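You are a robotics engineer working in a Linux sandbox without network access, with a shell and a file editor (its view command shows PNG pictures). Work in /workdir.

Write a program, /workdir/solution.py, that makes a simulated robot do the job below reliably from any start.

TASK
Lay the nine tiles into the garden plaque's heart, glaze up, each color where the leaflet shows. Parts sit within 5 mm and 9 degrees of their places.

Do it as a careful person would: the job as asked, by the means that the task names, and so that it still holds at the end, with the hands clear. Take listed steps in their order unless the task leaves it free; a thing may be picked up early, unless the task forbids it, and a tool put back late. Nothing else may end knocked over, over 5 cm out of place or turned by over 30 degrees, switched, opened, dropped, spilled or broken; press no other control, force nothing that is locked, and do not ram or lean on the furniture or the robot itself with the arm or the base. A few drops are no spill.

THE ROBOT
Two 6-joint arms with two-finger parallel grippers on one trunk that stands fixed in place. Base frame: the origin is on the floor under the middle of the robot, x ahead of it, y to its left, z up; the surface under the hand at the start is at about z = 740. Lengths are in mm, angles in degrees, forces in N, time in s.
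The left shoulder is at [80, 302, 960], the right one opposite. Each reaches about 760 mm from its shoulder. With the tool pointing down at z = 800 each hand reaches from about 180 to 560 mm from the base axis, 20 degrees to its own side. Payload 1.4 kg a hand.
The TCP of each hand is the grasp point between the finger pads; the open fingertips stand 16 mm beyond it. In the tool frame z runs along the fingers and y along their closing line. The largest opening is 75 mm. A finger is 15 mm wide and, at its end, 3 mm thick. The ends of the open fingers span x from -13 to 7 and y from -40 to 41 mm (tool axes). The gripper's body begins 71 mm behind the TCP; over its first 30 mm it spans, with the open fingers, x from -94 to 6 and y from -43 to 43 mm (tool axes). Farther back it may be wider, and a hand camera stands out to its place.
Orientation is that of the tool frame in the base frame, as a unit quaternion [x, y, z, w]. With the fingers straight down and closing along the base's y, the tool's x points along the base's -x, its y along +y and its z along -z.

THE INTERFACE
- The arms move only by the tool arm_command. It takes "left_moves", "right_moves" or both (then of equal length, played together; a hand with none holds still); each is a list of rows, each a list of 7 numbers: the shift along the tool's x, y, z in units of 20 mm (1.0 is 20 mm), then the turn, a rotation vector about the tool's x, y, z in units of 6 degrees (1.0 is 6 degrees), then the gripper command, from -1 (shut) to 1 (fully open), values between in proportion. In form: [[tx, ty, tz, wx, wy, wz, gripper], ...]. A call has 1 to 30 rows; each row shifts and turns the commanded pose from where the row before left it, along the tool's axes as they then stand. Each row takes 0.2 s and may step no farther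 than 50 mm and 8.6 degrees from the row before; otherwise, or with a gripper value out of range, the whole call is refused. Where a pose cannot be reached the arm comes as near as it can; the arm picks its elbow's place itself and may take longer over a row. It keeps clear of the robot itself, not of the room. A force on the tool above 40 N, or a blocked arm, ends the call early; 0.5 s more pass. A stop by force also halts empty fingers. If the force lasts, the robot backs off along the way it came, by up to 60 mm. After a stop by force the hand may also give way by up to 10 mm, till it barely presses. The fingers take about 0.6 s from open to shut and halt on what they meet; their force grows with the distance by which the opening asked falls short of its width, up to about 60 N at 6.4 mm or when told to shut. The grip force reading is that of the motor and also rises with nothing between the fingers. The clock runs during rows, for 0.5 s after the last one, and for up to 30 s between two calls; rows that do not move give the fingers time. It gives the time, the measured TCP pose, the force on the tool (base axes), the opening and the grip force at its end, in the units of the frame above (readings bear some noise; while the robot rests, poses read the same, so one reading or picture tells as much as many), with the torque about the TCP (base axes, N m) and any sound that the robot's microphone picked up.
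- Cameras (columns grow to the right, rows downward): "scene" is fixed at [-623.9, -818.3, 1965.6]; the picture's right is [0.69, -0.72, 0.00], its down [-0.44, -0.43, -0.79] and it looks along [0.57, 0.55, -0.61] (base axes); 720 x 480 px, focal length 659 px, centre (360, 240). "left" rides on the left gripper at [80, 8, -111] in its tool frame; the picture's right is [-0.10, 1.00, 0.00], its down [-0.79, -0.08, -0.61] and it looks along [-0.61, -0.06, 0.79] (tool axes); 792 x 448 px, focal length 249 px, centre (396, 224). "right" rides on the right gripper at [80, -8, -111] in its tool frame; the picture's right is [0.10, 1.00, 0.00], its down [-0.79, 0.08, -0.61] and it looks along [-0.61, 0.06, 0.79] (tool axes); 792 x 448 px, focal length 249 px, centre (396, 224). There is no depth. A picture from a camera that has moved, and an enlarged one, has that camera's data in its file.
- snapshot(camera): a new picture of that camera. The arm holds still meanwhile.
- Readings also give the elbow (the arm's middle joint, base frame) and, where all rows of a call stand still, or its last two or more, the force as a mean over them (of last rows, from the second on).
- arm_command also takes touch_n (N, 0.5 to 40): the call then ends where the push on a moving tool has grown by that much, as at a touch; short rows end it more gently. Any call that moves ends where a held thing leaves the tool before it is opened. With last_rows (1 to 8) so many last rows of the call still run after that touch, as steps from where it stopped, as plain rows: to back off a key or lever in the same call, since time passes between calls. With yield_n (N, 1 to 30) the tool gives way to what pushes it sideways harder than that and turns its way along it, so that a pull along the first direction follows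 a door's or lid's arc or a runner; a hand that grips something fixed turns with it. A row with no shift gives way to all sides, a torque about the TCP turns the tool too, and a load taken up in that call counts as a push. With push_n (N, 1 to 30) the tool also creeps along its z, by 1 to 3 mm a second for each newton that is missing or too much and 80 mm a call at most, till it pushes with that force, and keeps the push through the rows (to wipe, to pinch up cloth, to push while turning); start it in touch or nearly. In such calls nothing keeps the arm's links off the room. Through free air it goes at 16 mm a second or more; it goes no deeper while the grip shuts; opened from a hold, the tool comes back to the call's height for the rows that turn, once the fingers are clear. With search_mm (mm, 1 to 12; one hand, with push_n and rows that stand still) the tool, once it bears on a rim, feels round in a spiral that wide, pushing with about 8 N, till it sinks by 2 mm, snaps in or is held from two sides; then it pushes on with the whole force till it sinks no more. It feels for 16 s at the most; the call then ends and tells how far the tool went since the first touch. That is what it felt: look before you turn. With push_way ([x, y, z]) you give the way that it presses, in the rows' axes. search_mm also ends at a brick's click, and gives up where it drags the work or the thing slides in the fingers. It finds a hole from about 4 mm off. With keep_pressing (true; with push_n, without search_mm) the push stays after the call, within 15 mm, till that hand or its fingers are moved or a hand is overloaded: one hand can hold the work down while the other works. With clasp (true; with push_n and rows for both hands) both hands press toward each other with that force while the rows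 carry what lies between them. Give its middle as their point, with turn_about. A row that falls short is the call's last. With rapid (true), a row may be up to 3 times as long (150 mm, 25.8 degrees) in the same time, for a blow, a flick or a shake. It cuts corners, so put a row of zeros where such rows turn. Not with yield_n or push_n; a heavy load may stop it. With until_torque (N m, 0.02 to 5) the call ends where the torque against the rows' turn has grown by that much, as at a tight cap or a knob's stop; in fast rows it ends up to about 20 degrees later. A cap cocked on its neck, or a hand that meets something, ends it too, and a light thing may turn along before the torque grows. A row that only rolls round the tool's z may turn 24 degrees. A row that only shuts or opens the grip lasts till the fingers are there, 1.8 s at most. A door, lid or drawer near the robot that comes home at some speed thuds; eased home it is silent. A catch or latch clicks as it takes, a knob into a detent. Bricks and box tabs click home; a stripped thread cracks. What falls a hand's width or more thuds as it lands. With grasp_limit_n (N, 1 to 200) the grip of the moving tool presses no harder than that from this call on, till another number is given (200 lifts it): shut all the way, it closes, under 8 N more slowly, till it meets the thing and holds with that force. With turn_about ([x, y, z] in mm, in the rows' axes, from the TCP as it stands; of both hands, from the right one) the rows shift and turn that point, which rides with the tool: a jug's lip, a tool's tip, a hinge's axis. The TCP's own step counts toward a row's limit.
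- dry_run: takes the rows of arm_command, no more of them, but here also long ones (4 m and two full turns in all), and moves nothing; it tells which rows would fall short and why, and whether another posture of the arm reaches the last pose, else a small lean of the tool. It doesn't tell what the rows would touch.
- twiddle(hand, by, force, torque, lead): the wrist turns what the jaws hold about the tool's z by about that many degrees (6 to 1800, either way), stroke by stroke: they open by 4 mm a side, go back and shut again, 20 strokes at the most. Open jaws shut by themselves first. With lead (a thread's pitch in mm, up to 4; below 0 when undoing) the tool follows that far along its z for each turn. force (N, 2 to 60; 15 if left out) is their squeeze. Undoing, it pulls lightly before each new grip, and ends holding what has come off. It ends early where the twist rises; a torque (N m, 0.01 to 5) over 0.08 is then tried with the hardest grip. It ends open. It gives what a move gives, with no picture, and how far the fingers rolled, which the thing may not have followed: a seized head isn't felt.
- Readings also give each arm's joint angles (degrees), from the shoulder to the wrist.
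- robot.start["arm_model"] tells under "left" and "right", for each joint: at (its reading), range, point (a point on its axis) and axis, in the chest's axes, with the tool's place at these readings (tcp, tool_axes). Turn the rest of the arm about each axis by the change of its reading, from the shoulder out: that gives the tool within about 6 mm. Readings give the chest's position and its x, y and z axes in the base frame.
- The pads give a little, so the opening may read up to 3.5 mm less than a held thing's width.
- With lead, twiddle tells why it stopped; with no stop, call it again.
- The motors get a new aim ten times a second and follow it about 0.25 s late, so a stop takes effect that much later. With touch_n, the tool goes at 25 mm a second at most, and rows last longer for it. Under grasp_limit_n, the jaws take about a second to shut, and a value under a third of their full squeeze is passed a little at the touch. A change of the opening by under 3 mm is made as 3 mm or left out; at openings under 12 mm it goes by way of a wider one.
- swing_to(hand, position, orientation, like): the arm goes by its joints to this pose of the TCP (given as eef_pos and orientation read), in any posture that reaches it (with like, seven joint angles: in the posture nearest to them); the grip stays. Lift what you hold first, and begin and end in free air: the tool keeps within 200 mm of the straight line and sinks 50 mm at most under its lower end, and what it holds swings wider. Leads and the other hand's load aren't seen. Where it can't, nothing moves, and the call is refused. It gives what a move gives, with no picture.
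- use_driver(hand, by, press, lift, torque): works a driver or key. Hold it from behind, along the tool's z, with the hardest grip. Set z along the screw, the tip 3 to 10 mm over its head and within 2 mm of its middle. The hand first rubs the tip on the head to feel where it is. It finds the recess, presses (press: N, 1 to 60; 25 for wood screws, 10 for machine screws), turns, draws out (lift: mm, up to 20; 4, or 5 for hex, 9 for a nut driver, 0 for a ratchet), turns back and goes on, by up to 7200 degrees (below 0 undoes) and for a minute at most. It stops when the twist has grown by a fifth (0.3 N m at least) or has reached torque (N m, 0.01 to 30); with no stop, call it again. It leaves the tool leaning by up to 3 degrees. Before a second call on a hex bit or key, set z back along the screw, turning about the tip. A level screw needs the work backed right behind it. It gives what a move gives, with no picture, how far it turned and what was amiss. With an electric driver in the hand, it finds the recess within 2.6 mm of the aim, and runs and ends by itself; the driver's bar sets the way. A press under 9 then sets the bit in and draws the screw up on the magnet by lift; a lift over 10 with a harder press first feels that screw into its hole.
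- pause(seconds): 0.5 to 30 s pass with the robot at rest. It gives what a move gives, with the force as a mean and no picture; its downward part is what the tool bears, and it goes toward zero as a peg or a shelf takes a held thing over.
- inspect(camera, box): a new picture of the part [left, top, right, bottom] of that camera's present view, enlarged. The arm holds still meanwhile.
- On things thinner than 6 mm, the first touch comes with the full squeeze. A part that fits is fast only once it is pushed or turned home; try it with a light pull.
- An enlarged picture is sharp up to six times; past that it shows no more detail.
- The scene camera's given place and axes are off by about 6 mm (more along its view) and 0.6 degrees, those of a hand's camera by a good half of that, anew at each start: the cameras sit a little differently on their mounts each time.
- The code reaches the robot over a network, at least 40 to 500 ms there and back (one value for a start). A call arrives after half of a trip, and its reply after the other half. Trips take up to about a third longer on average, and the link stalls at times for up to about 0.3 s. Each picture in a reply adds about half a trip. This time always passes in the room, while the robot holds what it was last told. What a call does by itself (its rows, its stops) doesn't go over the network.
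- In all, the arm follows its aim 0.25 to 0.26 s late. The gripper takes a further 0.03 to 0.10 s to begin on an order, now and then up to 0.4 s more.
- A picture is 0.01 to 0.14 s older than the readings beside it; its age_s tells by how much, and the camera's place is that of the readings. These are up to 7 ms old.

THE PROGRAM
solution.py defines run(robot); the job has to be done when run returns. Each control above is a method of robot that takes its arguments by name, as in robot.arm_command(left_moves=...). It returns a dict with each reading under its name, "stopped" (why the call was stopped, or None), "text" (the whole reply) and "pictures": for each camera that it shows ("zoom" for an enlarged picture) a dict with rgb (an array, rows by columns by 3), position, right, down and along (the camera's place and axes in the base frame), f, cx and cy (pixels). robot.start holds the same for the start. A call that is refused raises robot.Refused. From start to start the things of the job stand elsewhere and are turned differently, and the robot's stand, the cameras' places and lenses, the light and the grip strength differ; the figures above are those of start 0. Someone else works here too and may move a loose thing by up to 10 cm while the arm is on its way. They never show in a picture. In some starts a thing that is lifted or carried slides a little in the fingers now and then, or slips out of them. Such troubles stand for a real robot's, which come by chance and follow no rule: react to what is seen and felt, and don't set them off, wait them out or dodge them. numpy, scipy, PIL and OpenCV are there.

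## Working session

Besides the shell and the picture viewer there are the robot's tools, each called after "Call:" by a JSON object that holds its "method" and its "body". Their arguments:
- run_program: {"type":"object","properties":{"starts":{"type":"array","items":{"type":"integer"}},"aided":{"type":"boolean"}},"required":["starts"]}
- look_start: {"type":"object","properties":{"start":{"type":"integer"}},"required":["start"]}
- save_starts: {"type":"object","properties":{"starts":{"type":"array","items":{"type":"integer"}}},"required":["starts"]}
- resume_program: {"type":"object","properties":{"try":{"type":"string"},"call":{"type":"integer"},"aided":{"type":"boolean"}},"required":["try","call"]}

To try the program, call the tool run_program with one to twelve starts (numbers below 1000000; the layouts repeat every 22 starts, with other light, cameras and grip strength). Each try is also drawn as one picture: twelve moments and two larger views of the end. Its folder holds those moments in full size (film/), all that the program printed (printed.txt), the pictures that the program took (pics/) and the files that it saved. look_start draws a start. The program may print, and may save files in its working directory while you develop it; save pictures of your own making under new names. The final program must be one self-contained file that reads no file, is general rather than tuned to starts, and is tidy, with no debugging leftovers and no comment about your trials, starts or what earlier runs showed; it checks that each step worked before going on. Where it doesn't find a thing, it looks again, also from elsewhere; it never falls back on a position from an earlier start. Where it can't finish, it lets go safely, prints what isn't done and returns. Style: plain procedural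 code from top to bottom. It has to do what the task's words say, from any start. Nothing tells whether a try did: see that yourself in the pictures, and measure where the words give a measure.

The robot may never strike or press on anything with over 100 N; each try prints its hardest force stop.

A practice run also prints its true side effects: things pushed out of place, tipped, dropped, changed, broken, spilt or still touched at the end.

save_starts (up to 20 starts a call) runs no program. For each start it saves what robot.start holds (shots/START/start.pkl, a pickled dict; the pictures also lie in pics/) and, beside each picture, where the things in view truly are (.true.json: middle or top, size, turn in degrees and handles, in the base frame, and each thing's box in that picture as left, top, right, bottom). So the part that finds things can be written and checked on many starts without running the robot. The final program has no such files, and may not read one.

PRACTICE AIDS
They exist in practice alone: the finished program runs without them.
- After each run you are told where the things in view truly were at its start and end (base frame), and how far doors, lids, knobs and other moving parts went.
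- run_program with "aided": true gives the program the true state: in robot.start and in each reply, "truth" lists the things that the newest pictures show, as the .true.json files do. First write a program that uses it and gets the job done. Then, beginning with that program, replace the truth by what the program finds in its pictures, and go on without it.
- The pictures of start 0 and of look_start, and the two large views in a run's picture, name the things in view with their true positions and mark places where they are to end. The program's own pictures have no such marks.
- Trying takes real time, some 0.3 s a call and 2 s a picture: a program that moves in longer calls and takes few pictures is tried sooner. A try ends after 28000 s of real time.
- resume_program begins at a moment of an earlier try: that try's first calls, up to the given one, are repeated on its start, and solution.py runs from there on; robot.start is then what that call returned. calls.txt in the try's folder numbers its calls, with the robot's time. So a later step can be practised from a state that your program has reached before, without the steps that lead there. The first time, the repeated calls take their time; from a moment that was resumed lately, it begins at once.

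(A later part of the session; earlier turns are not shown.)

View /workdir/runs/049_start361/film.png

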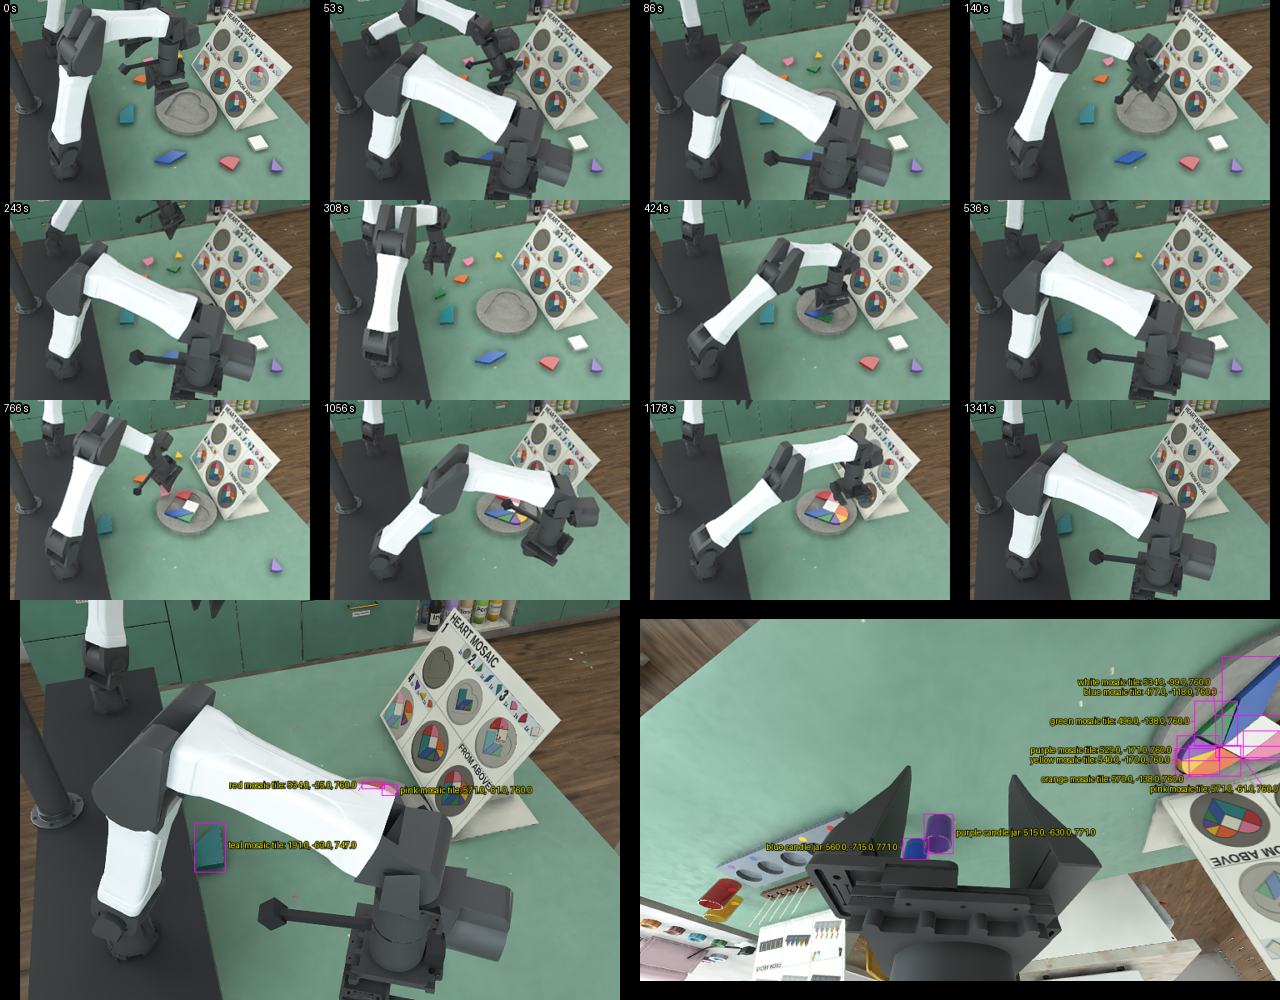

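```bash
cd /workdir && cat src/h_plan.py
```

```text
# ---------------------------------------------------------------- planning

SPARE = 20.0
RELEASE = RIM + 4.0 - FLOOR
NUDGES = 3
LEANS = (0, 8, 15, 21, 27, 32, 37, 42, 46, 50, 53)


def place_of(cell, tile):
    return cell.plaque.pose @ tile.place


def misfit(cell, tile):
    """How far the tile is from its place, as a share of the 5 mm and 9 degrees that are allowed."""
    if tile.lost or tile.pose[2, 2] < 0.5:
        return np.inf
    miss = between(turned_like(tile, tile.pose, cell.plaque.pose), place_of(cell, tile))
    return max((np.hypot(*miss[:2]) + abs(miss[5]) / 8) / 5, abs(miss[5]) / 9)


def in_place(cell, tile):
    """Whether the tile lies well within the limits, or just within them once pushing can do no more."""
    return tile.laid and misfit(cell, tile) < (0.75 if tile.nudges < NUDGES else 0.92)


def gap(a, b):
    """How far two convex outlines are apart; below zero, how deep they overlap."""
    return max(((q[None] - p[:, None]) * normals_of(p)[:, None]).sum(2).min(1).max() for p, q in ((a, b), (b, a)))


def strays_at(cell, tile, frame):
    """The other tiles that are out of their places and, seen from above, overlap this one in the frame."""
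    return [other for other in cell.tiles if other is not tile and not other.lost and not in_place(cell, other)
            and gap(footprint(tile, frame), footprint(other, other.pose)) < -3]


def hand_points(width):
    """Points all over the underside of the fingers, the gripper's body and the camera, in the tool frame."""
    behind, backs, thicks = (-15.6, -6, 12, 35, 62), (-4, -14, -31, -52, -92), (2.7, 4.5, 8, 18, 32)
    points = [(x, s * (width / 2 + y), -z) for z in np.r_[np.arange(-15.6, 20, 2.4), 27, 35, 48, 62]
              for x in np.linspace(np.interp(z, behind, backs), 6.5, 4)
              for y in (0, np.interp(z, behind, thicks)) for s in (1, -1)]
    points += [(x, y, z) for z, half in ((-70, 45), (-100, 48)) for x in range(-92, 9, 20)
               for y in np.linspace(-half, half, 5)]
    points += [(84 + x, y, -116 + z) for x, z in ((13, 0), (9, 9), (0, 13), (-30, -10)) for y in (-19, 0, 19)]
    return np.array(points, float)


HANDS = {opening: hand_points(opening) for opening in (0, OPEN)}


def true_grips(tile, depth=7.0):
    """Ways to pinch the tile squarely near its middle and so deep, by two flat sides if it can be."""
    grips = []
    for heading in np.arange(0, 360, 7.5):
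        along, across = direction(heading), direction(heading + 90)
        s, t = tile.outline @ along[:2], tile.outline @ across[:2]
        sides = s[t < t.min() + 0.2], s[t > t.max() - 0.2]
        low, high = max(side.min() for side in sides), min(side.max() for side in sides)
        at = np.clip(0, low + 12, high - 12) if high - low > 24 else (low + high) / 2
        flats = sum(side.min() < at - 5 and side.max() > at + 5 for side in sides)
        if low < high + 1.5 and abs(at) < 13 and np.ptp(t) + SPARE < OPEN:
            grips.append(Record(heading=heading, point=at * along + (t.min() + t.max()) / 2 * across, depth=depth,
                                width=np.ptp(t), opening=np.ptp(t) + SPARE, rough=False, cost=2 - flats + abs(at) / 8))
    return grips


def rough_grips(tile):
    """Pinches that meet the tile's sides aslant or off its middle; friction holds it well enough to fetch it."""
    points, normals = outline_points(tile.outline, 0.5)
    grips = []
    for heading in np.arange(0, 360, 7.5):
        along, across = direction(heading), direction(heading + 90)
        s, t = points @ along, points @ across
        for at in np.arange(max(-21, s.min() + 5), min(13, s.max() - 5), 3.0):
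            touched = [np.argmax(np.where(np.abs(s - at) < 4, side * t, -np.inf)) for side in (1, -1)]
            slants = np.degrees(np.arcsin(normals[touched] @ along)) * (np.abs(s[touched] - at) > 3.4)
            middle = t[touched].mean()
            span = 2 * np.abs(t[np.abs(s - at) < 14] - middle).max()
            if max(*np.abs(slants), abs(slants.sum())) < 33 and span < OPEN - 9:
                grips.append(Record(heading=heading, point=at * along + middle * across, depth=9.5,
                                    width=np.ptp(t[touched]), opening=min(OPEN, span + SPARE), rough=True,
                                    cost=4 + np.abs(slants).sum() / 12 + abs(at) / 7 + max(0, span - 55) / 4))
    return grips


def grip_pose(grip, lean):
    """The tool in the tile's frame, with the fingers' lowest corner at the grip's depth below the glaze."""
    tool = tool_pose((0, 0, 0), grip.heading, lean)
    return shifted(tool, np.r_[(grip.point - apply(tool, PAD))[:2], THICK / 2 - grip.depth - apply(tool, CORNER)[2]])


def awkwardness(way, frame, heights):
    """The cost of holding a tile this way while it lies in the frame; infinite if the hand cannot get there."""
    tool = frame @ way.tool
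    return way.cost + strain(way.arm, tool) if clearance(heights, apply(tool, way.hand)) > 1.5 else np.inf


def ways_to_hold(cell, grips, frame, heights):
    """The ways that an arm can hold a tile that lies in the frame, with their costs, cheapest first."""
    found, side = [], np.sign(frame[2, 2])
    for grip in grips:
        hand = hand_points(grip.opening)
        for lean in LEANS:
            tool = np.diag([1, 1, side, 1]) @ grip_pose(grip, lean) @ np.diag([1, side, 1, 1])
            for arm in cell.arms:
                way = Record(arm=arm, grip=grip, lean=lean, tool=tool, hand=hand, cost=grip.cost + (lean / 30) ** 2)
                found.append((awkwardness(way, frame, heights), way))
    return sorted((item for item in found if item[0] < np.inf), key=lambda item: item[0])


def varied(ways, count):
    """The first few of the ways, no two with the same arm and heading."""
    kinds = {}
    for _, way in ways:
        kinds.setdefault((way.arm.hand, way.grip.heading), way)
    return list(kinds.values())[:count]


def free_stops(heights):
    """Poses on the table, handy for the arms, with room to put a tile down and take it again."""
    room = cv2.distanceTransform(np.uint8(heights <= TABLE), cv2.DIST_L2, 3)
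    spots = [np.array([x, y]) for x in range(275, 560, 25) for y in range(-500, 501, 25)]
    chosen = []
    for spot in sorted(spots, key=lambda spot: np.hypot(spot[0] - 380, 0.6 * spot[1])):
        if room[tuple(spot - MAP_CORNER)] > 75 and all(np.hypot(*(spot - other)) > 90 for other in chosen):
            chosen.append(spot)
    return [pose((*spot, TABLE + THICK / 2), (0, 0, turn)) for spot in chosen[:8] for turn in range(0, 360, 15)]


def cheapest(options):
    cost, way, stop = min(options, key=lambda option: option[0], default=(np.inf, None, None))
    return (way, stop) if cost < np.inf else (None, None)


def plan_move(cell, tile):
    """The next move for the tile: a way to take it, and a stop on the table if that way cannot lay it."""
    heights, grips = obstacles(cell, tile), true_grips(tile)
    free = not strays_at(cell, tile, place_of(cell, tile))
    lays = ways_to_hold(cell, grips, shifted(place_of(cell, tile), (RELEASE + 4) * UP), heights) if free else []
    takes = ways_to_hold(cell, grips, tile.pose, heights)
    options = [(laying + taking / 2, take, None) for taking, take in takes for laying, lay in lays
               if lay.arm is take.arm and lay.lean == take.lean
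               and (lay.grip.heading - take.grip.heading) % 360 in tile.turns]
    if not takes or takes[0][0] > 8:
        takes = sorted(takes + ways_to_hold(cell, rough_grips(tile), tile.pose, heights), key=lambda item: item[0])
    if takes and (lays or on_plaque(cell, tile)):
        for stop in free_stops(heights):
            onward = min([15] + [awkwardness(way, stop, heights) for way in varied(lays, 3)])
            options += [(2.5 + onward + (awkwardness(way, tile.pose, heights) + awkwardness(way, stop, heights)) / 3,
                         way, stop) for way in varied(takes, 5)]
    return cheapest(options)


def plan_flip(cell, tile):
    """A way to take a tile that lies glaze down, and a stop where to stand it up a little past upright.

    If the hand cannot lean enough for that where the tile lies, the stop is one where it can.
    """
    heights, options = obstacles(cell, tile), []
    deep, shallow = (ways_to_hold(cell, true_grips(tile, depth), tile.pose, heights) for depth in (11.0, 8.0))
    takes, stops = deep or shallow, free_stops(heights)
    for stop, way in product(stops, varied([(cost, way) for cost, way in takes if way.lean >= 50], 8)):
        tool = tool_pose(stop[:3, 3], bearing(stop[:3, 0]), way.lean - 100)
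        upright = tool @ inverse(way.tool)
        lowest = min(apply(upright, tile.corners)[:, 2].min() - 5, apply(tool, way.hand)[:, 2].min() - 9)
        upright = shifted(upright, (TABLE - lowest) * UP)
        cost = awkwardness(way, tile.pose, heights) + awkwardness(way, upright, heights) + (upright[2, 3] - TABLE) / 6
        options.append((cost, way, upright))
    for stop, way in product(stops, varied(takes, 3)):
        stop = stop @ OVERTURNED
        onward = strain(way.arm, stop @ way.tool @ pose(turn=(0, way.lean - 50, 0)))
        options.append((40 + onward + awkwardness(way, stop, heights), way, stop))
    return cheapest(options)


def wall_gap(cell, tile, frame):
    """How far the tile, in this frame, keeps from the wall of the heart."""
    outline = apply(inverse(cell.plaque.pose) @ frame, at_height(tile.outline, -THICK / 2))[:, :2]
    return min(cv2.pointPolygonTest(np.float32(cell.plaque.outline), point, True) for point in outline.tolist())


def seats(cell, tile):
    """Two frames near the tile's place: one well clear of the laid tiles, and one where it falls in best."""
    laid = [footprint(other, other.pose) for other in cell.tiles if other.laid and other is not tile]

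    def moved(shift):
        return shifted(place_of(cell, tile), np.r_[shift, 0])

    def from_tiles(shift):
        return min([9] + [gap(apply(moved(shift), at_height(tile.outline, 0))[:, :2], other) for other in laid])

    def coming_down(shift):
        return max(0, 4.5 - from_tiles(shift)) ** 2 + 0.03 * shift @ shift

    def falling_in(shift):
        return (max(0, 1.9 - wall_gap(cell, tile, moved(shift))) ** 2 + 0.2 * max(0, 1.2 - from_tiles(shift)) ** 2
                + 0.05 * shift @ shift + max(0, np.hypot(*shift) - 1.5) ** 2)

    start = dict(initial_simplex=[(0, 0), (1, 0), (0, 1)], xatol=0.05)
    shifts = [minimize(cost, np.zeros(2), method="Nelder-Mead", options=start).x for cost in (coming_down, falling_in)]
    log('  entry', shifts[0], 'seat', shifts[1], 'wall %.1f tiles %.1f' % (wall_gap(cell, tile, moved(shifts[1])), from_tiles(shifts[1])))
    return [moved(shift) for shift in shifts]


def pushes(tile, target):
    """Pushes on the tile's sides toward the target: square with the shut fingers, or aslant with an open one's pad.

    Gives the share of the way that each leaves, the point and the normal of the side, the stroke and the opening.
    """
    weights, spread = np.array([1, 1, 0.55]), 0.9 * tile.radius
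    miss = between(turned_like(tile, tile.pose, target), target)[[0, 1, 5]] * weights
    points, normals = outline_points(tile.outline, 7)
    for (point, normal), skew in product(zip(apply(tile.pose, points), normals @ tile.pose[:3, :3].T), (0, -40, 40)):
        along = direction(bearing(-normal) + skew)
        lever = np.cross(UP, point - tile.pose[:3, 3])[:2] / spread
        force = np.linalg.solve(np.eye(2) + np.outer(lever, lever), along[:2])
        motion = np.r_[force, np.degrees(lever @ force / spread)] * weights
        length = np.clip(miss @ motion / (motion @ motion), 0, 20)
        left = np.linalg.norm(miss - length * motion) / np.linalg.norm(miss)
        if left < 0.87:
            yield left + abs(skew) / 400, point, direction(bearing(normal)), length * along, OPEN if skew else 0


def shoves(cell, tile):
    """Pushes toward the tile's middle, the better if they leave it where it is easy to take; given as by pushes."""
    heights, solid, grips, side = obstacles(cell, tile), relief(cell, tile), true_grips(tile), np.sign(tile.pose[2, 2])
    points, normals = outline_points(tile.outline, 9)
    for point, normal in zip(apply(tile.pose, points * (1, 1, side)), normals @ tile.pose[:3, :3].T):
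        normal, along = direction(bearing(normal)), direction(bearing(tile.pose[:3, 3] - point))
        frame, reached = tipped(solid, tile, tile.pose), []
        for length in range(5, 51, 5) if normal @ along < -0.9 else ():
            height, frame = frame[2, 3], tipped(solid, tile, shifted(frame, 5 * along))
            if frame[2, 3] > height + 0.7 or clearance(heights, apply(frame, tile.corners)) < -RIM - 1:
                break
            if length % 10 == 0:
                ease = min([16] + [cost for cost, _ in ways_to_hold(cell, grips, frame, heights)])
                reached.append((ease / 8 + length / 100 + 2 * (1 + normal @ along), length))
        if reached:
            yield min(reached)[0], point, normal, (min(reached)[1] + 3) * along, 0


def topples(tile):
    """Pushes at the top of a standing tile, the better the one that makes it fall glaze up; given as by pushes."""
    for side in 1, -1:
        face, normal = apply(tile.pose, at_height(tile.outline, side * THICK / 2)), side * tile.pose[:3, 2]
        top, normal = face[face[:, 2] > face[:, 2].max() - 3].mean(0), direction(bearing(normal))
        yield 1 - side, top, normal, -26 * normal, 0


def touching(attitude, opening, point, along, depth):
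    """The tool so turned, placed for a finger to meet this point of a glaze's edge and reach so far below it."""
    points = apply(attitude, HANDS[opening][HANDS[opening][:, 2] > -20])
    if opening:
        points = points[points @ along < np.median(points @ along)]
    bottom = points[:, 2].min()
    low = points[points[:, 2] < bottom + depth - 1.5]
    front = low[low @ along > (low @ along).max() - 1.5]
    contact = front.mean(0) + ((front - front.mean(0)) @ along).max() * along
    return shifted(attitude, point - (*contact[:2], bottom + depth))


def plan_push(cell, tile, choices):
    """The best of these pushes that the fingers have room for, or None."""
    heights, options = obstacles(cell, tile), []
    for (left, point, normal, stroke, opening), slant, lean in product(
            choices, (-120, -105, -90, -75, -60, 60, 75, 90, 105, 120), LEANS[:-2]):
        touch = touching(tool_pose((0, 0, 0), bearing(normal) + slant, lean), opening, point, -normal, 9)
        ends = [shifted(touch, share * stroke) for share in (5 / (stroke @ normal), 1)]
        lack = max(0, 3.5 - min(clearance(heights, apply(end, HANDS[opening])) for end in ends))
        start, end = (shifted(end, lack * UP) for end in ends)
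        cost = 8 * left + lack / 3 + abs(abs(slant) - 90) / 30 + (lean / 40) ** 2
        options += [Record(cost=cost + strain(arm, start) / 2 + strain(arm, end) / 2, arm=arm, opening=opening,
                           tip=inverse(tile.pose) @ start @ FINGERTIP, stroke=(end - start)[:3, 3])
                    for arm in cell.arms if lack < 4.6]
    return min((push for push in options if push.cost < np.inf), key=lambda push: push.cost, default=None)


def plan_drag(cell, tile, target):
    """A way to set the shut fingers on the glaze of a nearly level tile and drag it to the target, or None."""
    heights, options = obstacles(cell, tile), []
    point, miss = apply(tile.pose, (THICK / 2 + 2) * UP), (target - tile.pose)[:3, 3] * (1, 1, 0)
    for arm, turn, lean in product(cell.arms, (0, -25, 25, -50, 50), LEANS[:-2]):
        tool = tool_pose((0, 0, 0), bearing(point - shoulder(arm.hand)) + turn, lean)
        tool = shifted(tool, point - apply(tool, CORNER))
        cost = strain(arm, tool) + (lean / 30) ** 2 + abs(turn) / 60
        if cost < np.inf and clearance(heights, apply(tool, HANDS[0])) > 0:
            options.append(Record(cost=cost, arm=arm, tip=inverse(tile.pose) @ tool @ FINGERTIP,
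                                  stroke=miss + 2 * direction(bearing(miss))))
    helps = tile.pose[2, 2] > 0.97 and np.linalg.norm(miss) > 1.5
    return min(options, key=lambda option: option.cost) if options and helps else None


def out_of_easy_reach(cell, tile):
    if min(np.hypot(*(tile.pose[:3, 3] - shoulder(hand))[:2]) for hand in SIDE) < 560:
        return False
    return all(cost > 4.5 for cost, _ in ways_to_hold(cell, true_grips(tile), tile.pose, obstacles(cell, tile)))


def strokes(tile, heights, azimuth):
    """Points behind the tile from which it can be drawn in along the azimuth, with their normals, strokes and gains."""
    points, normals = outline_points(tile.outline, 6)
    for point, normal in zip(apply(tile.pose, points), normals @ tile.pose[:3, :3].T):
        aslant = (bearing(normal) - azimuth + 180) % 360 - 180
        along = -direction(bearing(normal) - np.clip(aslant, -15, 15))
        lever = abs(np.cross(point - tile.pose[:3, 3], along)[2]) / tile.radius
        free = [way for way in range(20, 71, 10) if clearance(heights, apply(tile.pose, points) + way * along) > 5]
        if abs(aslant) < 85 and lever < 0.8 and 20 in free:
            stroke = max(free) * along
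            yield np.r_[point[:2], TABLE + THICK], normal, stroke, -stroke @ direction(azimuth) * (1 - lever)


def plan_pull(cell, tile):
    """The best stroke that draws a far tile toward an arm, with the shut fingers hooked behind it, or None."""
    heights, solid, options = obstacles(cell, tile), relief(cell), []
    for arm in cell.arms:
        azimuth = bearing(tile.pose[:3, 3] - shoulder(arm.hand))
        for (point, normal, stroke, gain), lean, roll, depth in product(
                strokes(tile, heights, azimuth), (36, 42, 48, 51, 54, 57, 60), range(-90, 91, 30), (9, 5.5)):
            touch = touching(tool_pose((0, 0, 0), azimuth, lean) @ pose(turn=(0, 0, roll)), 0, point, -normal, depth)
            start = shifted(touch, -depth / 3 * direction(bearing(stroke)))
            cost = strain(arm, start) / 2 + (lean / 45) ** 6 + abs(roll) / 90 - gain / 8 - depth
            if cost < np.inf and clearance(solid, apply(start, HANDS[0])) > -3 and all(
                    clearance(heights, apply(start, HANDS[0]) + share * stroke) > 3 for share in (0, 0.3, 0.6, 1)):
                options.append(Record(cost=cost, arm=arm, tip=inverse(tile.pose) @ start @ FINGERTIP, stroke=stroke))
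    return min(options, key=lambda pull: pull.cost, default=None)
```

```bash
cd /workdir && cat src/d_move.py src/j_main.py
```

```text
# ---------------------------------------------------------------- moving

SAFE = TABLE + 125.0
OPEN = 75.0
FRICTION = np.array([0, 0.95, 0, 0.35, 0, 0])


class Setback(Exception):
    """A step did not go as planned."""


def stated_camera(picture):
    frame = pose(picture["position"])
    frame[:3, :3] = Rotation.from_matrix(np.c_[picture["right"], picture["down"], picture["along"]]).as_matrix()
    return frame


def make_arm(robot, hand):
    q = np.delete(robot.start["arm_model"][hand]["at"], 2)
    mount = inverse(forward(hand, q)) @ stated_camera(robot.start["pictures"][hand])
    return Record(hand=hand, q=q, aim=q, command=forward(hand, q), grip=1.0, width=OPEN, parked=False, held=None,
                  hold=None, zero=np.zeros(6), stand=np.zeros(3), drift=np.zeros(6), mount=mount, sightings=[],
                  gains=np.ones(3), goal=None, failures=[])


def tool_of(arm):
    return tool_at(arm, arm.q)


def jacobian(arm, q, hold=np.eye(4)):
    """Shift and turn of a frame that rides on the tool, per degree of each joint."""
    here = tool_at(arm, q) @ hold
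    return np.array([between(here, tool_at(arm, q + 0.1 * unit) @ hold) / 0.1 for unit in np.eye(6)]).T


def take_readings(arm, reply):
    """The joint readings are coarse, so the TCP reading refines them."""
    arm.q = np.delete(reply[arm.hand + "_joint angles"], 2)
    slope = jacobian(arm, arm.q)[:3]
    miss = reply[arm.hand + "_eef_pos"] - forward(arm.hand, arm.q)[:3, 3]
    arm.q = arm.q + slope.T @ np.linalg.solve(slope @ slope.T + 25 * np.eye(3), miss)
    arm.width = reply[arm.hand + "_gripper_width"]


def row_to(arm, frame):
    """The row from the commanded pose to the frame, rounded as the robot rounds it so that no error piles up."""
    step = between(np.eye(4), inverse(arm.command) @ frame)
    shift, turn = step[:3].round(1), step[3:].round(2)
    arm.command = arm.command @ pose(shift, turn)
    return [*(shift / 20).tolist(), *(turn / 6).tolist(), float(arm.grip)]


def send(cell, arm, aims, **options):
    """Command the joint aims one after the other, in rows short enough for the interface."""
    rows = []
    for aim in aims:
        step = between(arm.command, forward(arm.hand, aim))
        count = int(max(np.linalg.norm(step[:3]) / 45, np.linalg.norm(step[3:]) / 7.8)) + 1
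        rows += [row_to(arm, forward(arm.hand, q)) for q in np.linspace(arm.aim, aim, count + 1)[1:]]
        arm.aim = aim
    for first in range(0, len(rows), 30):
        reply = cell.robot.arm_command(**{arm.hand + "_moves": rows[first:first + 30]}, **options)
        take_readings(arm, reply)
        if reply["stopped"] or "out of reach" in reply["text"]:
            for each in cell.arms:
                each.aim, each.command = each.q, forward(each.hand, each.q)
            raise Setback(f"{arm.hand} arm: {(reply['stopped'] or 'out of reach').split(';')[0]}")


def resting_aim(arm):
    """The present aim, but for the shoulder one that leaves its strong friction nothing to hold."""
    load = arm.held.radius ** 2 / 3000 if arm.held else 0
    return np.where((0, 1, 0, 0, 0, 0), arm.q - 0.05 - load, arm.aim)


def set_fingers(cell, arm, width, **options):
    arm.grip = min(1, 2 * width / OPEN - 1)
    send(cell, arm, [arm.aim] * 3, **options)


def eased(count):
    return 0.5 - 0.5 * np.cos(np.linspace(0, np.pi, count + 1)[1:])


def swing_coordinates(arm, tool):
    """Radius, azimuth and height about the shoulder, and the tool's attitude against that azimuth."""
    offset = tool[:3, 3] - shoulder(arm.hand)
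    attitude = pose(turn=(0, 0, -bearing(offset))) @ tool @ pose(turn=(0, -180, 0))
    return np.r_[np.hypot(*offset[:2]), bearing(offset), offset[2],
                 Rotation.from_matrix(attitude[:3, :3]).as_euler("ZYX", degrees=True)]


def swing_pose(arm, radius, azimuth, height, turn, lean, roll):
    """The pose at these coordinates, drawn in toward the shoulder as far as reach demands."""
    attitude = pose(turn=(0, 0, azimuth + turn)) @ pose(turn=(0, lean, 0)) @ pose(turn=(roll, 0, 0))
    centred = shifted(attitude @ pose(turn=(0, 180, 0)), shoulder(arm.hand) + height * UP)
    for shorter in np.arange(radius, radius - 300, -3.0):
        tool = shifted(centred, shorter * direction(azimuth))
        if joints_at(arm, tool)[2] + arm.zero[2] > JOINT_LOW[2]:
            break
    return tool


def within_limits(q):
    return np.clip(q, JOINT_LOW - (0, 0, 4, 0, 0, 0), JOINT_HIGH)


def travel(cell, arm, goal):
    """Swing the tool to the goal, with its height and attitude changing evenly on the way."""
    arm.parked = False
    a, b = swing_coordinates(arm, tool_of(arm)), swing_coordinates(arm, goal)
    rows = 1.6 * np.linalg.norm((b - a) / (42, 4.5, 42, 7, 7, 7))
    stops = np.linspace(a, b, int(rows / 24) + 2)
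    for a, b in zip(stops, stops[1:]):
        count = int(rows / (len(stops) - 1)) + 4
        aims = [within_limits(joints_at(arm, swing_pose(arm, *(a + (b - a) * t)))) for t in eased(count)]
        send(cell, arm, aims + aims[-1:] * 2)


def joint_steps(slope, miss, axes, joints):
    """The turns of these joints alone that undo the miss along these axes."""
    steps = np.zeros(6)
    steps[joints] = np.linalg.solve(slope[np.ix_(axes, joints)], miss[axes])
    return steps


def hoist(cell, arm, goal, hold=np.eye(4)):
    """Take a frame that rides on the tool a short way to the goal; the elbow, which would stick and slip, rests."""
    q = arm.q
    for _ in range(4):
        q = q + joint_steps(jacobian(arm, q, hold), between(tool_at(arm, q) @ hold, goal), [0, 1, 2, 5], [0, 1, 3, 5])
    start = resting_aim(arm) + np.sign(q - arm.q) * FRICTION
    aims = [within_limits(start + (q - arm.q) * t) for t in eased(int(abs(q[1] - arm.q[1]) / 1.5) + 4)]
    send(cell, arm, aims + aims[-1:])


def rise(cell, arm, height):
    """Take the TCP straight up to the height, if it is lower."""
    tool = tool_of(arm)
    if tool[2, 3] < height - 8:
        hoist(cell, arm, shifted(tool, (height - tool[2, 3]) * UP))


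def trim(cell, arm, goal, hold, across, upward, rounds=8):
    """Bring a frame that rides on the tool to the goal, within so many mm across and upward.

    The light joints move it across while a shiver frees them of friction; a jolt of the shoulder sets its height.
    """
    for _ in range(rounds):
        miss, slope = between(tool_of(arm) @ hold, goal), jacobian(arm, arm.q, hold)
        resting = abs(resting_aim(arm) - arm.aim)[1] < 0.6 or upward == np.inf
        if resting and max(np.hypot(*miss[:2]), abs(miss[5])) < across and abs(miss[2]) < upward:
            return
        step = joint_steps(slope, miss, [0, 1, 2, 5], [0, 1, 3, 5])[1]
        step = np.clip(0.85 * step, -0.7, 0.7) * (abs(step * slope[2, 1]) > 0.9 * upward)
        aim = resting_aim(arm) + 0.8 * joint_steps(slope, miss - step * slope[:, 1], [0, 1, 5], [0, 3, 5])
        jolt = 1.4 * np.sign(step) + 1.7 * step
        send(cell, arm, [within_limits(aim + (0, j, 0, 0, 0, shiver))
                         for j, shiver in ((jolt, 1), (step, -1), (step, 0.7), (step, 0))])


def anchor(cell, arm):
    """Rows are relative, so state the commanded pose outright now and then, in free air."""
    quaternion = Rotation.from_matrix(arm.command[:3, :3]).as_quat()
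    with suppress(cell.robot.Refused):
        take_readings(arm, cell.robot.swing_to(hand=arm.hand, position=arm.command[:3, 3].tolist(),
                                               orientation=quaternion.tolist(), like=np.insert(arm.aim, 2, 0).tolist()))


def park(cell, arm):
    if not arm.parked:
        rise(cell, arm, SAFE)
        travel(cell, arm, tool_pose((300, 500 * SIDE[arm.hand], 950), 30 * SIDE[arm.hand], 0))
        arm.parked = True


def fly(cell, arm, goal, opening=OPEN):
    """Take the empty hand to a goal in free air, with the other arm out of its way."""
    for other in cell.arms:
        if other is not arm:
            park(cell, other)
    rise(cell, arm, SAFE)
    arm.drift, arm.grip = np.zeros(6), 2 * opening / OPEN - 1
    travel(cell, arm, goal)
    anchor(cell, arm)



# ---------------------------------------------------------------- the job

def get_bearings(cell):
    """Calibrate both arms on the plaque, find the tiles and chart the table."""
    for arm in cell.arms:
        arm.sightings, arm.zero, arm.stand = [], np.zeros(6), np.zeros(3)
    cell.survey.clear()
    for arm in cell.arms:
        calibrate(cell, arm)
        survey(cell, arm)
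    log('cal', [(len(arm.sightings), arm.zero, arm.stand) for arm in cell.arms], 'worst', adjust(cell), cell.plaque.pose[:3, 3], bearing(cell.plaque.pose[:3, 0]))
    if adjust(cell) > 5:
        raise Setback("the sightings of the plaque do not agree")
    views = survey_views(cell)
    for tile in cell.tiles:
        spot_tile(tile, views)
    chart(cell, views)


def advance(cell, tile):
    """Take one step that brings the tile nearer to its place; tells whether there was one."""
    tile.steps += 1
    if cell.plaque.lost:
        regain_plaque(cell)
        return True
    if tile.lost:
        find_again(cell, tile)
        return True
    way = stop = push = drag = pull = None
    if standing(tile):
        push = plan_push(cell, tile, topples(tile))
    elif not any(other.pose[2, 3] > tile.pose[2, 3] for other in strays_at(cell, tile, tile.pose)):
        free = not strays_at(cell, tile, place_of(cell, tile))
        if free and misfit(cell, tile) < 3.5:
            seat = seats(cell, tile)[1]
            push = plan_push(cell, tile, pushes(tile, seat))
            drag = None if push else plan_drag(cell, tile, place_of(cell, tile) if tile.laid else seat)
        tile.nudges = tile.nudges if push or drag else NUDGES
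        if in_place(cell, tile):
            return True
        if tile.nudges >= NUDGES:
            way, stop = plan_move(cell, tile) if tile.pose[2, 2] > 0 else plan_flip(cell, tile)
        if free and not on_plaque(cell, tile) and tile.pulls < 5 and (not way or out_of_easy_reach(cell, tile)):
            pull = plan_pull(cell, tile)
        if not (pull or way or push or drag) and (free or on_plaque(cell, tile)):
            push = plan_push(cell, tile, shoves(cell, tile))
    log('PLAN', tile.name, 'standing' * bool(standing(tile)), way and (way.arm.hand, way.grip.heading, way.lean, 'rough' * way.grip.rough, 'direct' if stop is None else (stop[:2, 3].round(), round(bearing(stop[:3, 0])))), push and ('push', push.arm.hand, round(push.cost, 1), push.opening, push.stroke[:2].round(), 'z %.1f' % (tile.pose @ push.tip)[2, 3], 'lean %.0f' % np.degrees(np.arccos(-(tile.pose @ push.tip)[2, 2]))), drag and ('drag', drag.arm.hand, drag.stroke[:2].round(1), 'laid' * bool(tile.laid)), pull and ('pull d %d' % np.hypot(*(tile.pose[:3, 3] - shoulder(pull.arm.hand))[:2])))
    if pull:
        draw_nearer(cell, tile, pull)
    elif way:
        move(cell, tile, way, stop)
    elif push:
        nudge(cell, tile, push)
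    elif drag:
        drag_along(cell, tile, drag)
    else:
        tile.steps -= 1
    return bool(pull or way or push or drag)


def attempt(cell, step, *arguments):
    """Run a step; after a setback, clear the hands. Gives the step's result, or True if it is worth another try."""
    for arm in cell.arms:
        arm.goal = None
    try:
        return step(cell, *arguments)
    except (Setback, cell.robot.Refused, np.linalg.LinAlgError, QhullError) as setback:
        log('SETBACK', setback)
        print(f"Setback: {setback}.")
        for arm in sorted(cell.arms, key=lambda arm: arm.parked):
            with suppress(Setback, cell.robot.Refused):
                clear_hand(cell, arm)
        return True


def inspect_mosaic(cell):
    """Look the laid tiles over from above."""
    if cell.plaque.lost:
        regain_plaque(cell)
    arm = look_down(cell, cell.plaque.pose[:3, 3])
    for tile in cell.tiles:
        if tile.laid:
            tile.lost = locate(cell, arm, tile, SLIGHT_TURN, 8) < SEEN


def lay_mosaic(cell):
    """Always work on the first tile in the leaflet's order that is not in its place and for which there is a way."""
    for tile in cell.tiles:
        if tile.lost:
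            attempt(cell, find_again, tile)
    for _ in range(4):
        for tile in cell.tiles:
            tile.steps = 0
        while any(attempt(cell, advance, tile) for tile in cell.tiles if not in_place(cell, tile) and tile.steps < 10):
            pass
        attempt(cell, inspect_mosaic)
        if all(in_place(cell, tile) for tile in cell.tiles):
            return


def run(robot):
    cell = Record(robot=robot, arms=[make_arm(robot, hand) for hand in SIDE], plaque=make_plaque(), survey=[],
                  tiles=[make_tile(name) for name in PATTERN], charted=np.zeros(np.array(MAP_SHAPE) // 4, bool))
    log('begin', begin(cell))
    for _ in range(3):
        if not attempt(cell, get_bearings):
            lay_mosaic(cell)
            break
    for arm in sorted(cell.arms, key=lambda arm: arm.parked):
        attempt(cell, park, arm)
    missing = [tile.name for tile in cell.tiles if not (tile.laid and misfit(cell, tile) < 1)]
    print(f"Not done: these tiles are not in their places: {', '.join(missing)}." if missing
          else "All nine tiles lie in their places.")
```

```bash
cd /workdir && cat src/g_survey.py src/e_map.py; sed -n 60,200p src/a_core.py
```

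```text
# ---------------------------------------------------------------- finding the tiles

SURVEY = ((450, 200, 930, 35, 8), (420, 420, 930, -15, 10), (300, 350, 950, 0, 0), (330, 60, 950, -40, 0))


def survey(cell, arm):
    """Take pictures of the arm's half of the table."""
    s = SIDE[arm.hand]
    for x, y, z, heading, lean in SURVEY:
        fly(cell, arm, tool_pose((x, s * y, z), s * heading, lean))
        view = look(cell, arm)
        cell.survey.append((arm, arm.q, view))


def survey_views(cell):
    """The views taken since the last call, with their cameras where the calibration now puts them."""
    for arm, q, view in cell.survey:
        view.camera = nudged(tool_at(arm, q), -arm.drift) @ arm.mount
    views, cell.survey = [view for _, _, view in cell.survey], []
    return views


def apparent_size(view, tile, spot):
    ray = (spot - view.camera)[:3, 3]
    distance = np.linalg.norm(ray)
    return 1.8 * tile.radius * view.f / distance * np.sqrt(abs(ray[2]) / distance)


def spot_tile(tile, views):
    """Set the tile's pose from whichever of the views shows it best; unless that is beyond doubt it counts as lost."""
    spots = [(merit * min(1, apparent_size(view, tile, spot) / 35) ** 2, spot, view)
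             for view in views for merit, spot in likely_spots(view, tile, 2)]
    best = (0.4, None)
    for _, spot, view in sorted(spots, key=lambda item: -item[0])[:10]:
        view = copy(view)
        score = best_fit(view, tile, search(view, tile, spot, ANY_TURN, 22)[:3], 20 * LEVEL, CALIBRATED, [], (5, 3, 2))
        score *= colour_match(view, tile) * min(1, apparent_size(view, tile, spot) / 25) ** 0.5
        best = max(best, (score, tile.pose), key=lambda item: item[0])
        if score > 0.92:
            break
    log('spotted', tile.name, round(best[0], 2), best[1] is not None and (best[1][:2, 3], round(bearing(best[1][:3, 0]))))
    tile.lost, tile.pose = best[0] < 0.88, best[1]


def look_down(cell, point, turn=0):
    """Bring the handier arm's camera over the point, turned so much from the way that the arm reaches out."""
    arm = min(cell.arms, key=lambda arm: np.linalg.norm(shoulder(arm.hand) - point) - 100 * (not arm.parked))
    offset = point - shoulder(arm.hand)
    lean = np.clip((np.hypot(*offset[:2]) - 330) / 9, 12, 40)
    headings = bearing(offset) + turn + np.array([0, 20, -20, 40, -40])
    views = [viewpoint(np.r_[point[:2], TABLE], 270, heading, lean) for heading in headings]
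    arm.goal = min(views, key=lambda view: max(4, strain(arm, view)))
    fly(cell, arm, arm.goal)
    return arm


def regain_plaque(cell):
    """Look from several sides for the plaque, which someone may have moved with all that lies in it."""
    plaque = cell.plaque
    riders = [tile for tile in cell.tiles if tile.pose is not None and on_plaque(cell, tile)]
    for turn in 0, 35, -35:
        view = look(cell, look_down(cell, plaque.pose[:3, 3], turn))
        score, found = find_plaque(view, plaque, [tile for tile in riders if tile.laid])
        log('  REGAINED', round(score, 2), between(plaque.pose, found))
        if score > SURE and np.linalg.norm((found - plaque.pose)[:2, 3]) < 220:
            for tile in riders:
                tile.pose = found @ inverse(plaque.pose) @ tile.pose
            plaque.pose, plaque.lost = found, False
            return
    raise Setback("the plaque is nowhere to be seen")


def look_for(cell, arm, tile):
    """Look closely at where the tile was last known, and at the patches in view of its colour or of bare clay."""
    known, view, best = tile.pose, look(cell, arm), (SURE - 0.08, None, False)
    spots = [spot @ OVERTURNED if known[2, 2] < -0.5 else spot
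             for _, spot in likely_spots(view, tile, 3) + likely_spots(view, tile, 2, "clay")]
    for spot in sorted(spots + [known], key=lambda spot: np.hypot(*(spot - known)[:2, 3]) // 120):
        tile.pose = spot
        best = max(best, (locate(cell, arm, tile, ANY_TURN, 25), tile.pose, tile.laid), key=lambda item: item[0])
        if best[0] > 0.88:
            break
    tile.lost, tile.laid = best[1] is None, best[2]
    tile.pose = known if tile.lost else best[1]
    chart(cell, [view])


def find_again(cell, tile):
    """Look for a lost tile about where it was last known, from several sides, and all over the table."""
    known = tile.pose
    for turn in 0, 35, -35, 0:
        if known is None or turn < 0:
            for arm in sorted(cell.arms, key=lambda arm: arm.parked):
                survey(cell, arm)
            spot_tile(tile, survey_views(cell))
        if tile.pose is not None:
            look_for(cell, look_down(cell, tile.pose[:3, 3], turn), tile)
        if not tile.lost:
            return
        tile.pose = known
    tile.steps += 4
    raise Setback(f"the {tile.name} tile is nowhere to be seen")


# ---------------------------------------------------------------- mapping the table

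MAP_CORNER, MAP_SHAPE = np.array([100, -800]), (848, 1600)
CLUTTER = TABLE + 70.0


def disc(radius):
    return cv2.getStructuringElement(cv2.MORPH_ELLIPSE, (2 * radius + 1,) * 2)


def map_cells(points):
    return np.int32(points[:, :2] - MAP_CORNER + 0.5).clip(0, np.subtract(MAP_SHAPE, 1))


def heights_at(heights, points):
    return heights[tuple(map_cells(points).T)]


def clearance(heights, points):
    return (points[:, 2] - heights_at(heights, points)).min()


def relief(cell, without=None):
    """Heights of the table, the plaque and the tiles, millimetre by millimetre."""
    plaque = cell.plaque
    shapes = [(apply(plaque.pose, at_height(outline, 0)), TABLE + height)
              for outline, height in ((arc((0, 0), RADIUS, 0, 354, 6), RIM), (plaque.outline, FLOOR))]
    shapes += [(footprint(tile, tile.pose), apply(tile.pose, tile.corners)[:, 2].max())
               for tile in cell.tiles if tile is not without and tile.pose is not None]
    heights = np.full(MAP_SHAPE, TABLE, np.float32)
    for outline, height in shapes[:2] + sorted(shapes[2:], key=lambda shape: shape[1]):
        cv2.fillPoly(heights, [map_cells(outline)[:, ::-1].copy()], float(height))
    return heights


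def tipped(heights, tile, frame):
    """The frame of a tile that lies on a face, let down on the relief and tipped as that makes it."""
    side = np.sign(frame[2, 2])
    sole = np.vstack([tile.brim * (scale, scale, -side) for scale in (0.9, 0.6, 0.3)])
    for _ in range(2):
        points = apply(frame, sole)
        under = np.c_[points[:, :2] - frame[:2, 3], heights_at(heights, points)]
        planes = ConvexHull(np.vstack([under, -UP])).equations
        normal, offset = np.split(min(planes[planes[:, 2] > 0.01], key=lambda plane: -plane[3] / plane[2]), [3])
        tilt = np.degrees(np.cross(side * frame[:3, 2], normal)).clip(-30, 30)
        frame = nudged(frame, np.r_[0, 0, (THICK / 2 - offset) / max(normal[2], 0.7) - frame[2, 3], tilt])
    return frame


def obstacles(cell, without):
    """Heights that the hand has to stay above: the relief with a margin, and whatever else may stand there."""
    clutter = cv2.dilate(cv2.erode(np.uint8(~cell.charted), disc(3)), disc(5))
    clutter = cv2.resize(clutter, MAP_SHAPE[::-1], interpolation=cv2.INTER_NEAREST)
    return np.maximum(cv2.dilate(relief(cell, without), disc(4)), clutter * np.float32(CLUTTER))


def chart(cell, views):
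    """Note, in squares of 4 mm, where the views show bare table or where the plaque or a tile lies."""
    shape = cell.charted.shape
    points = at_height(4.0 * np.indices(shape).reshape(2, -1).T + MAP_CORNER + 2, TABLE)
    known = heights_at(cv2.dilate(relief(cell), disc(20)), points) > TABLE
    offsets = points - cell.plaque.pose[:3, 3]
    around = ~known & (np.linalg.norm(offsets, axis=1) < 2.5 * RADIUS) & (offsets[:, 0] < RADIUS)
    for view in views:
        pixels, depth = project(view, points)
        pixels = pixels.reshape(*shape, 2)
        seen = (look_up(view.free, pixels).ravel() > 0) & (depth > 20)
        colours = look_up(cv2.blur(view.image, (3, 3)), pixels).reshape(-1, 3) + 1
        tints = colours / colours.sum(1)[:, None]
        if (seen & around).sum() > 1000:
            known |= seen & (np.linalg.norm(tints - np.median(tints[seen & around], axis=0), axis=1) < 0.03)
    cell.charted |= known.reshape(shape)
def tool_pose(position, heading, lean):
    """Fingers down, closing across the heading, their tips leaning out along it."""
    return pose(position, (0, 0, heading)) @ pose(turn=(0, 180 - lean, 0))


# ---------------------------------------------------------------- arm kinematics

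SIDE = {"left": 1, "right": -1}
UPPER_ARM, FOREARM, CRANK = 264.0, np.hypot(245, 60), np.arctan2(60, 245)
JOINT_LOW = np.array([-148, -88, 27, -88, 2, -118])
JOINT_HIGH = np.array([173, 118, 160, 88, 178, 118])
# The robot keeps its hands' outermost points, given in the tool frame, clear of its stand's front and top.
BULGES, STAND_FRONT, STAND_TOP = np.array([(80.0, 0, -100), (-80, 40, -50), (-80, -40, -50)]), 195.0, 905.0


def shoulder(hand):
    return np.array([60.0, 300.0 * SIDE[hand], 960.0])


def forward(hand, q):
    s = SIDE[hand]
    frame = pose(shoulder(hand), (0, 0, -s * q[0]))
    for position, turn in (((20, 0, 0), (0, q[1] - 90, 0)), ((UPPER_ARM, 0, 0), (0, q[2], 0)),
                           ((245, 0, 60), (0, q[3], 0)), ((74, 0, 0), (0, 0, s * (q[4] - 90))),
                           ((166.3, 0, 0), (-s * q[5], 0, 0)), ((0, 0, -44), (0, 90, 0))):
        frame = frame @ pose(position, turn)
    return frame


def backward(hand, tool):
    """Joint angles for a tool pose; out of reach, those of the stretched arm."""
    s = SIDE[hand]
    x, y, z = tool[:3, :3].T
    wrist = tool[:3, 3] - 166.3 * z - 44 * x - shoulder(hand)
    heading = bearing(wrist)
    out, across = direction(heading), direction(heading + 90)
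    pitch = np.arctan2(-z[2], z @ out)
    under = -np.sin(pitch) * out - np.cos(pitch) * UP
    reach, height = wrist @ out - 20 - 74 * np.cos(pitch), wrist[2] + 74 * np.sin(pitch)
    bend = np.arccos(np.clip((reach ** 2 + height ** 2 - UPPER_ARM ** 2 - FOREARM ** 2)
                             / (2 * UPPER_ARM * FOREARM), -1, 1))
    raised = np.arctan2(height, reach) + np.arctan2(FOREARM * np.sin(bend), UPPER_ARM + FOREARM * np.cos(bend))
    return np.r_[-s * heading, np.degrees([np.pi / 2 - raised, bend + CRANK, pitch + raised - bend - CRANK,
                                           np.pi / 2 + s * np.arcsin(np.clip(z @ across, -1, 1)),
                                           -s * np.arctan2(-under @ y, under @ x)])]


def tool_at(arm, q):
    """Where the tool truly is at these joint readings, by the arm's calibration."""
    return nudged(shifted(forward(arm.hand, q + arm.zero), arm.stand), arm.drift)


def joints_at(arm, tool):
    return backward(arm.hand, shifted(nudged(tool, -arm.drift), -arm.stand)) - arm.zero


def strain(arm, tool):
    """How awkward the pose is: near a limit, stretched, or like one that has failed; infinite out of reach."""
    q, bulges = joints_at(arm, tool), apply(tool, BULGES)
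    elbow = min(q[2], q[2] + arm.zero[2])
    room = np.maximum(bulges[:, 0] - STAND_FRONT, bulges[:, 2] - STAND_TOP).min()
    spare = min((q - JOINT_LOW).min(), (JOINT_HIGH - q).min(), elbow - JOINT_LOW[2], room / 1.5 + 2)
    failures = sum(np.exp(-(((tool - failed) / (0.4, 0.4, 0.4, 25)) ** 2).sum()) for failed in arm.failures)
    return np.inf if spare < 2 or failures > 2.2 else max(0, 16 - spare) / 5 + max(0, 58 - elbow) / 8 + 5 * failures


# ---------------------------------------------------------------- shapes

UNIT, GROUT, THICK, ROUNDING, FOOT = 54.0, 1.0, 15.0, 0.9, 1.35
RADIUS, RIM, FLOOR, TIP, PLAY = 120.0, 18.0, 12.0, 94.5, 0.35
PAD, CORNER = np.array([2.0, 0.0, 13.0]), np.array([6.5, 0.0, 15.6])
FINGERTIP, OVERTURNED = pose(CORNER), pose(turn=(180, 0, 0))


def arc(centre, radius, start, end, step):
    angles = np.radians(np.linspace(start, end, round((end - start) / step) + 1))
    return np.asarray(centre) + radius * np.c_[np.cos(angles), np.sin(angles)]


def sector(centre, start, end):
    return np.vstack([[centre], arc(centre, 1, start, end, 7.5)])


# The leaflet's pattern in its order of laying, in tile units along the heart's straight sides from its tip.
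PATTERN = {
    "green": [(1, 0), (2, 0), (2, 1)],
    "blue": [(0, 0), (1, 0), (2, 1), (1, 1)],
    "teal": [(0, 0), (1, 1), (1, 2), (0, 2)],
    "white": [(1, 1), (2, 1), (2, 2), (1, 2)],
    "red": sector((1, 2), 90, 180),
    "pink": sector((1, 2), 0, 90),
    "purple": sector((2, 1), -90, -45),
    "yellow": sector((2, 1), -45, 0),
    "orange": sector((2, 1), 0, 90),
}


def normals_of(outline):
    along = np.roll(outline, -1, 0) - outline
    return np.c_[along[:, 1], -along[:, 0]] / np.linalg.norm(along, axis=1)[:, None]


def inset(outline, by):
    normal = normals_of(outline)
    before = np.roll(normal, 1, 0)
    return outline - by * (normal + before) / (1 + (normal * before).sum(1))[:, None]


def at_height(outline, z):
    return np.c_[outline, np.full(len(outline), z)]


def prism(outline, low, high):
    return np.vstack([at_height(outline, low), at_height(outline, high)])


def hull_planes(points):
    return np.unique(ConvexHull(points).equations.round(5), axis=0)


def edge_points(a, b, spacing, faces=(UP, UP), needed=0, rounding=0.0):
    """Rows along an edge: point, tangent, its two faces' normals, how many must face the camera, and its radius."""
    a, b = np.asarray(a, float), np.asarray(b, float)
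    length = np.linalg.norm(b - a)
    count = max(1, round(length / spacing))
    return [np.r_[a + (b - a) * (k + 0.5) / count, (b - a) / length, faces[0], faces[1], needed, rounding]
            for k in range(count)]


def ring_edges(outline, z, spacing, faces, needed, rounding=0.0):
    return [row for a, b, pair in zip(outline, np.roll(outline, -1, 0), faces)
            for row in edge_points((*a, z), (*b, z), spacing, pair, needed, rounding)]


def wall_edges(outline, low, high, spacing, facing, rounding=0.0):
    """The edges of a prism, or with facing -1 those of a recess."""
    normals = facing * at_height(normals_of(outline), 0)
    return (ring_edges(outline, high, spacing, [(n, UP) for n in normals], 1, rounding)
            + ring_edges(outline, low, spacing, [(n, -facing * UP) for n in normals], 1 + (facing < 0), rounding))
```

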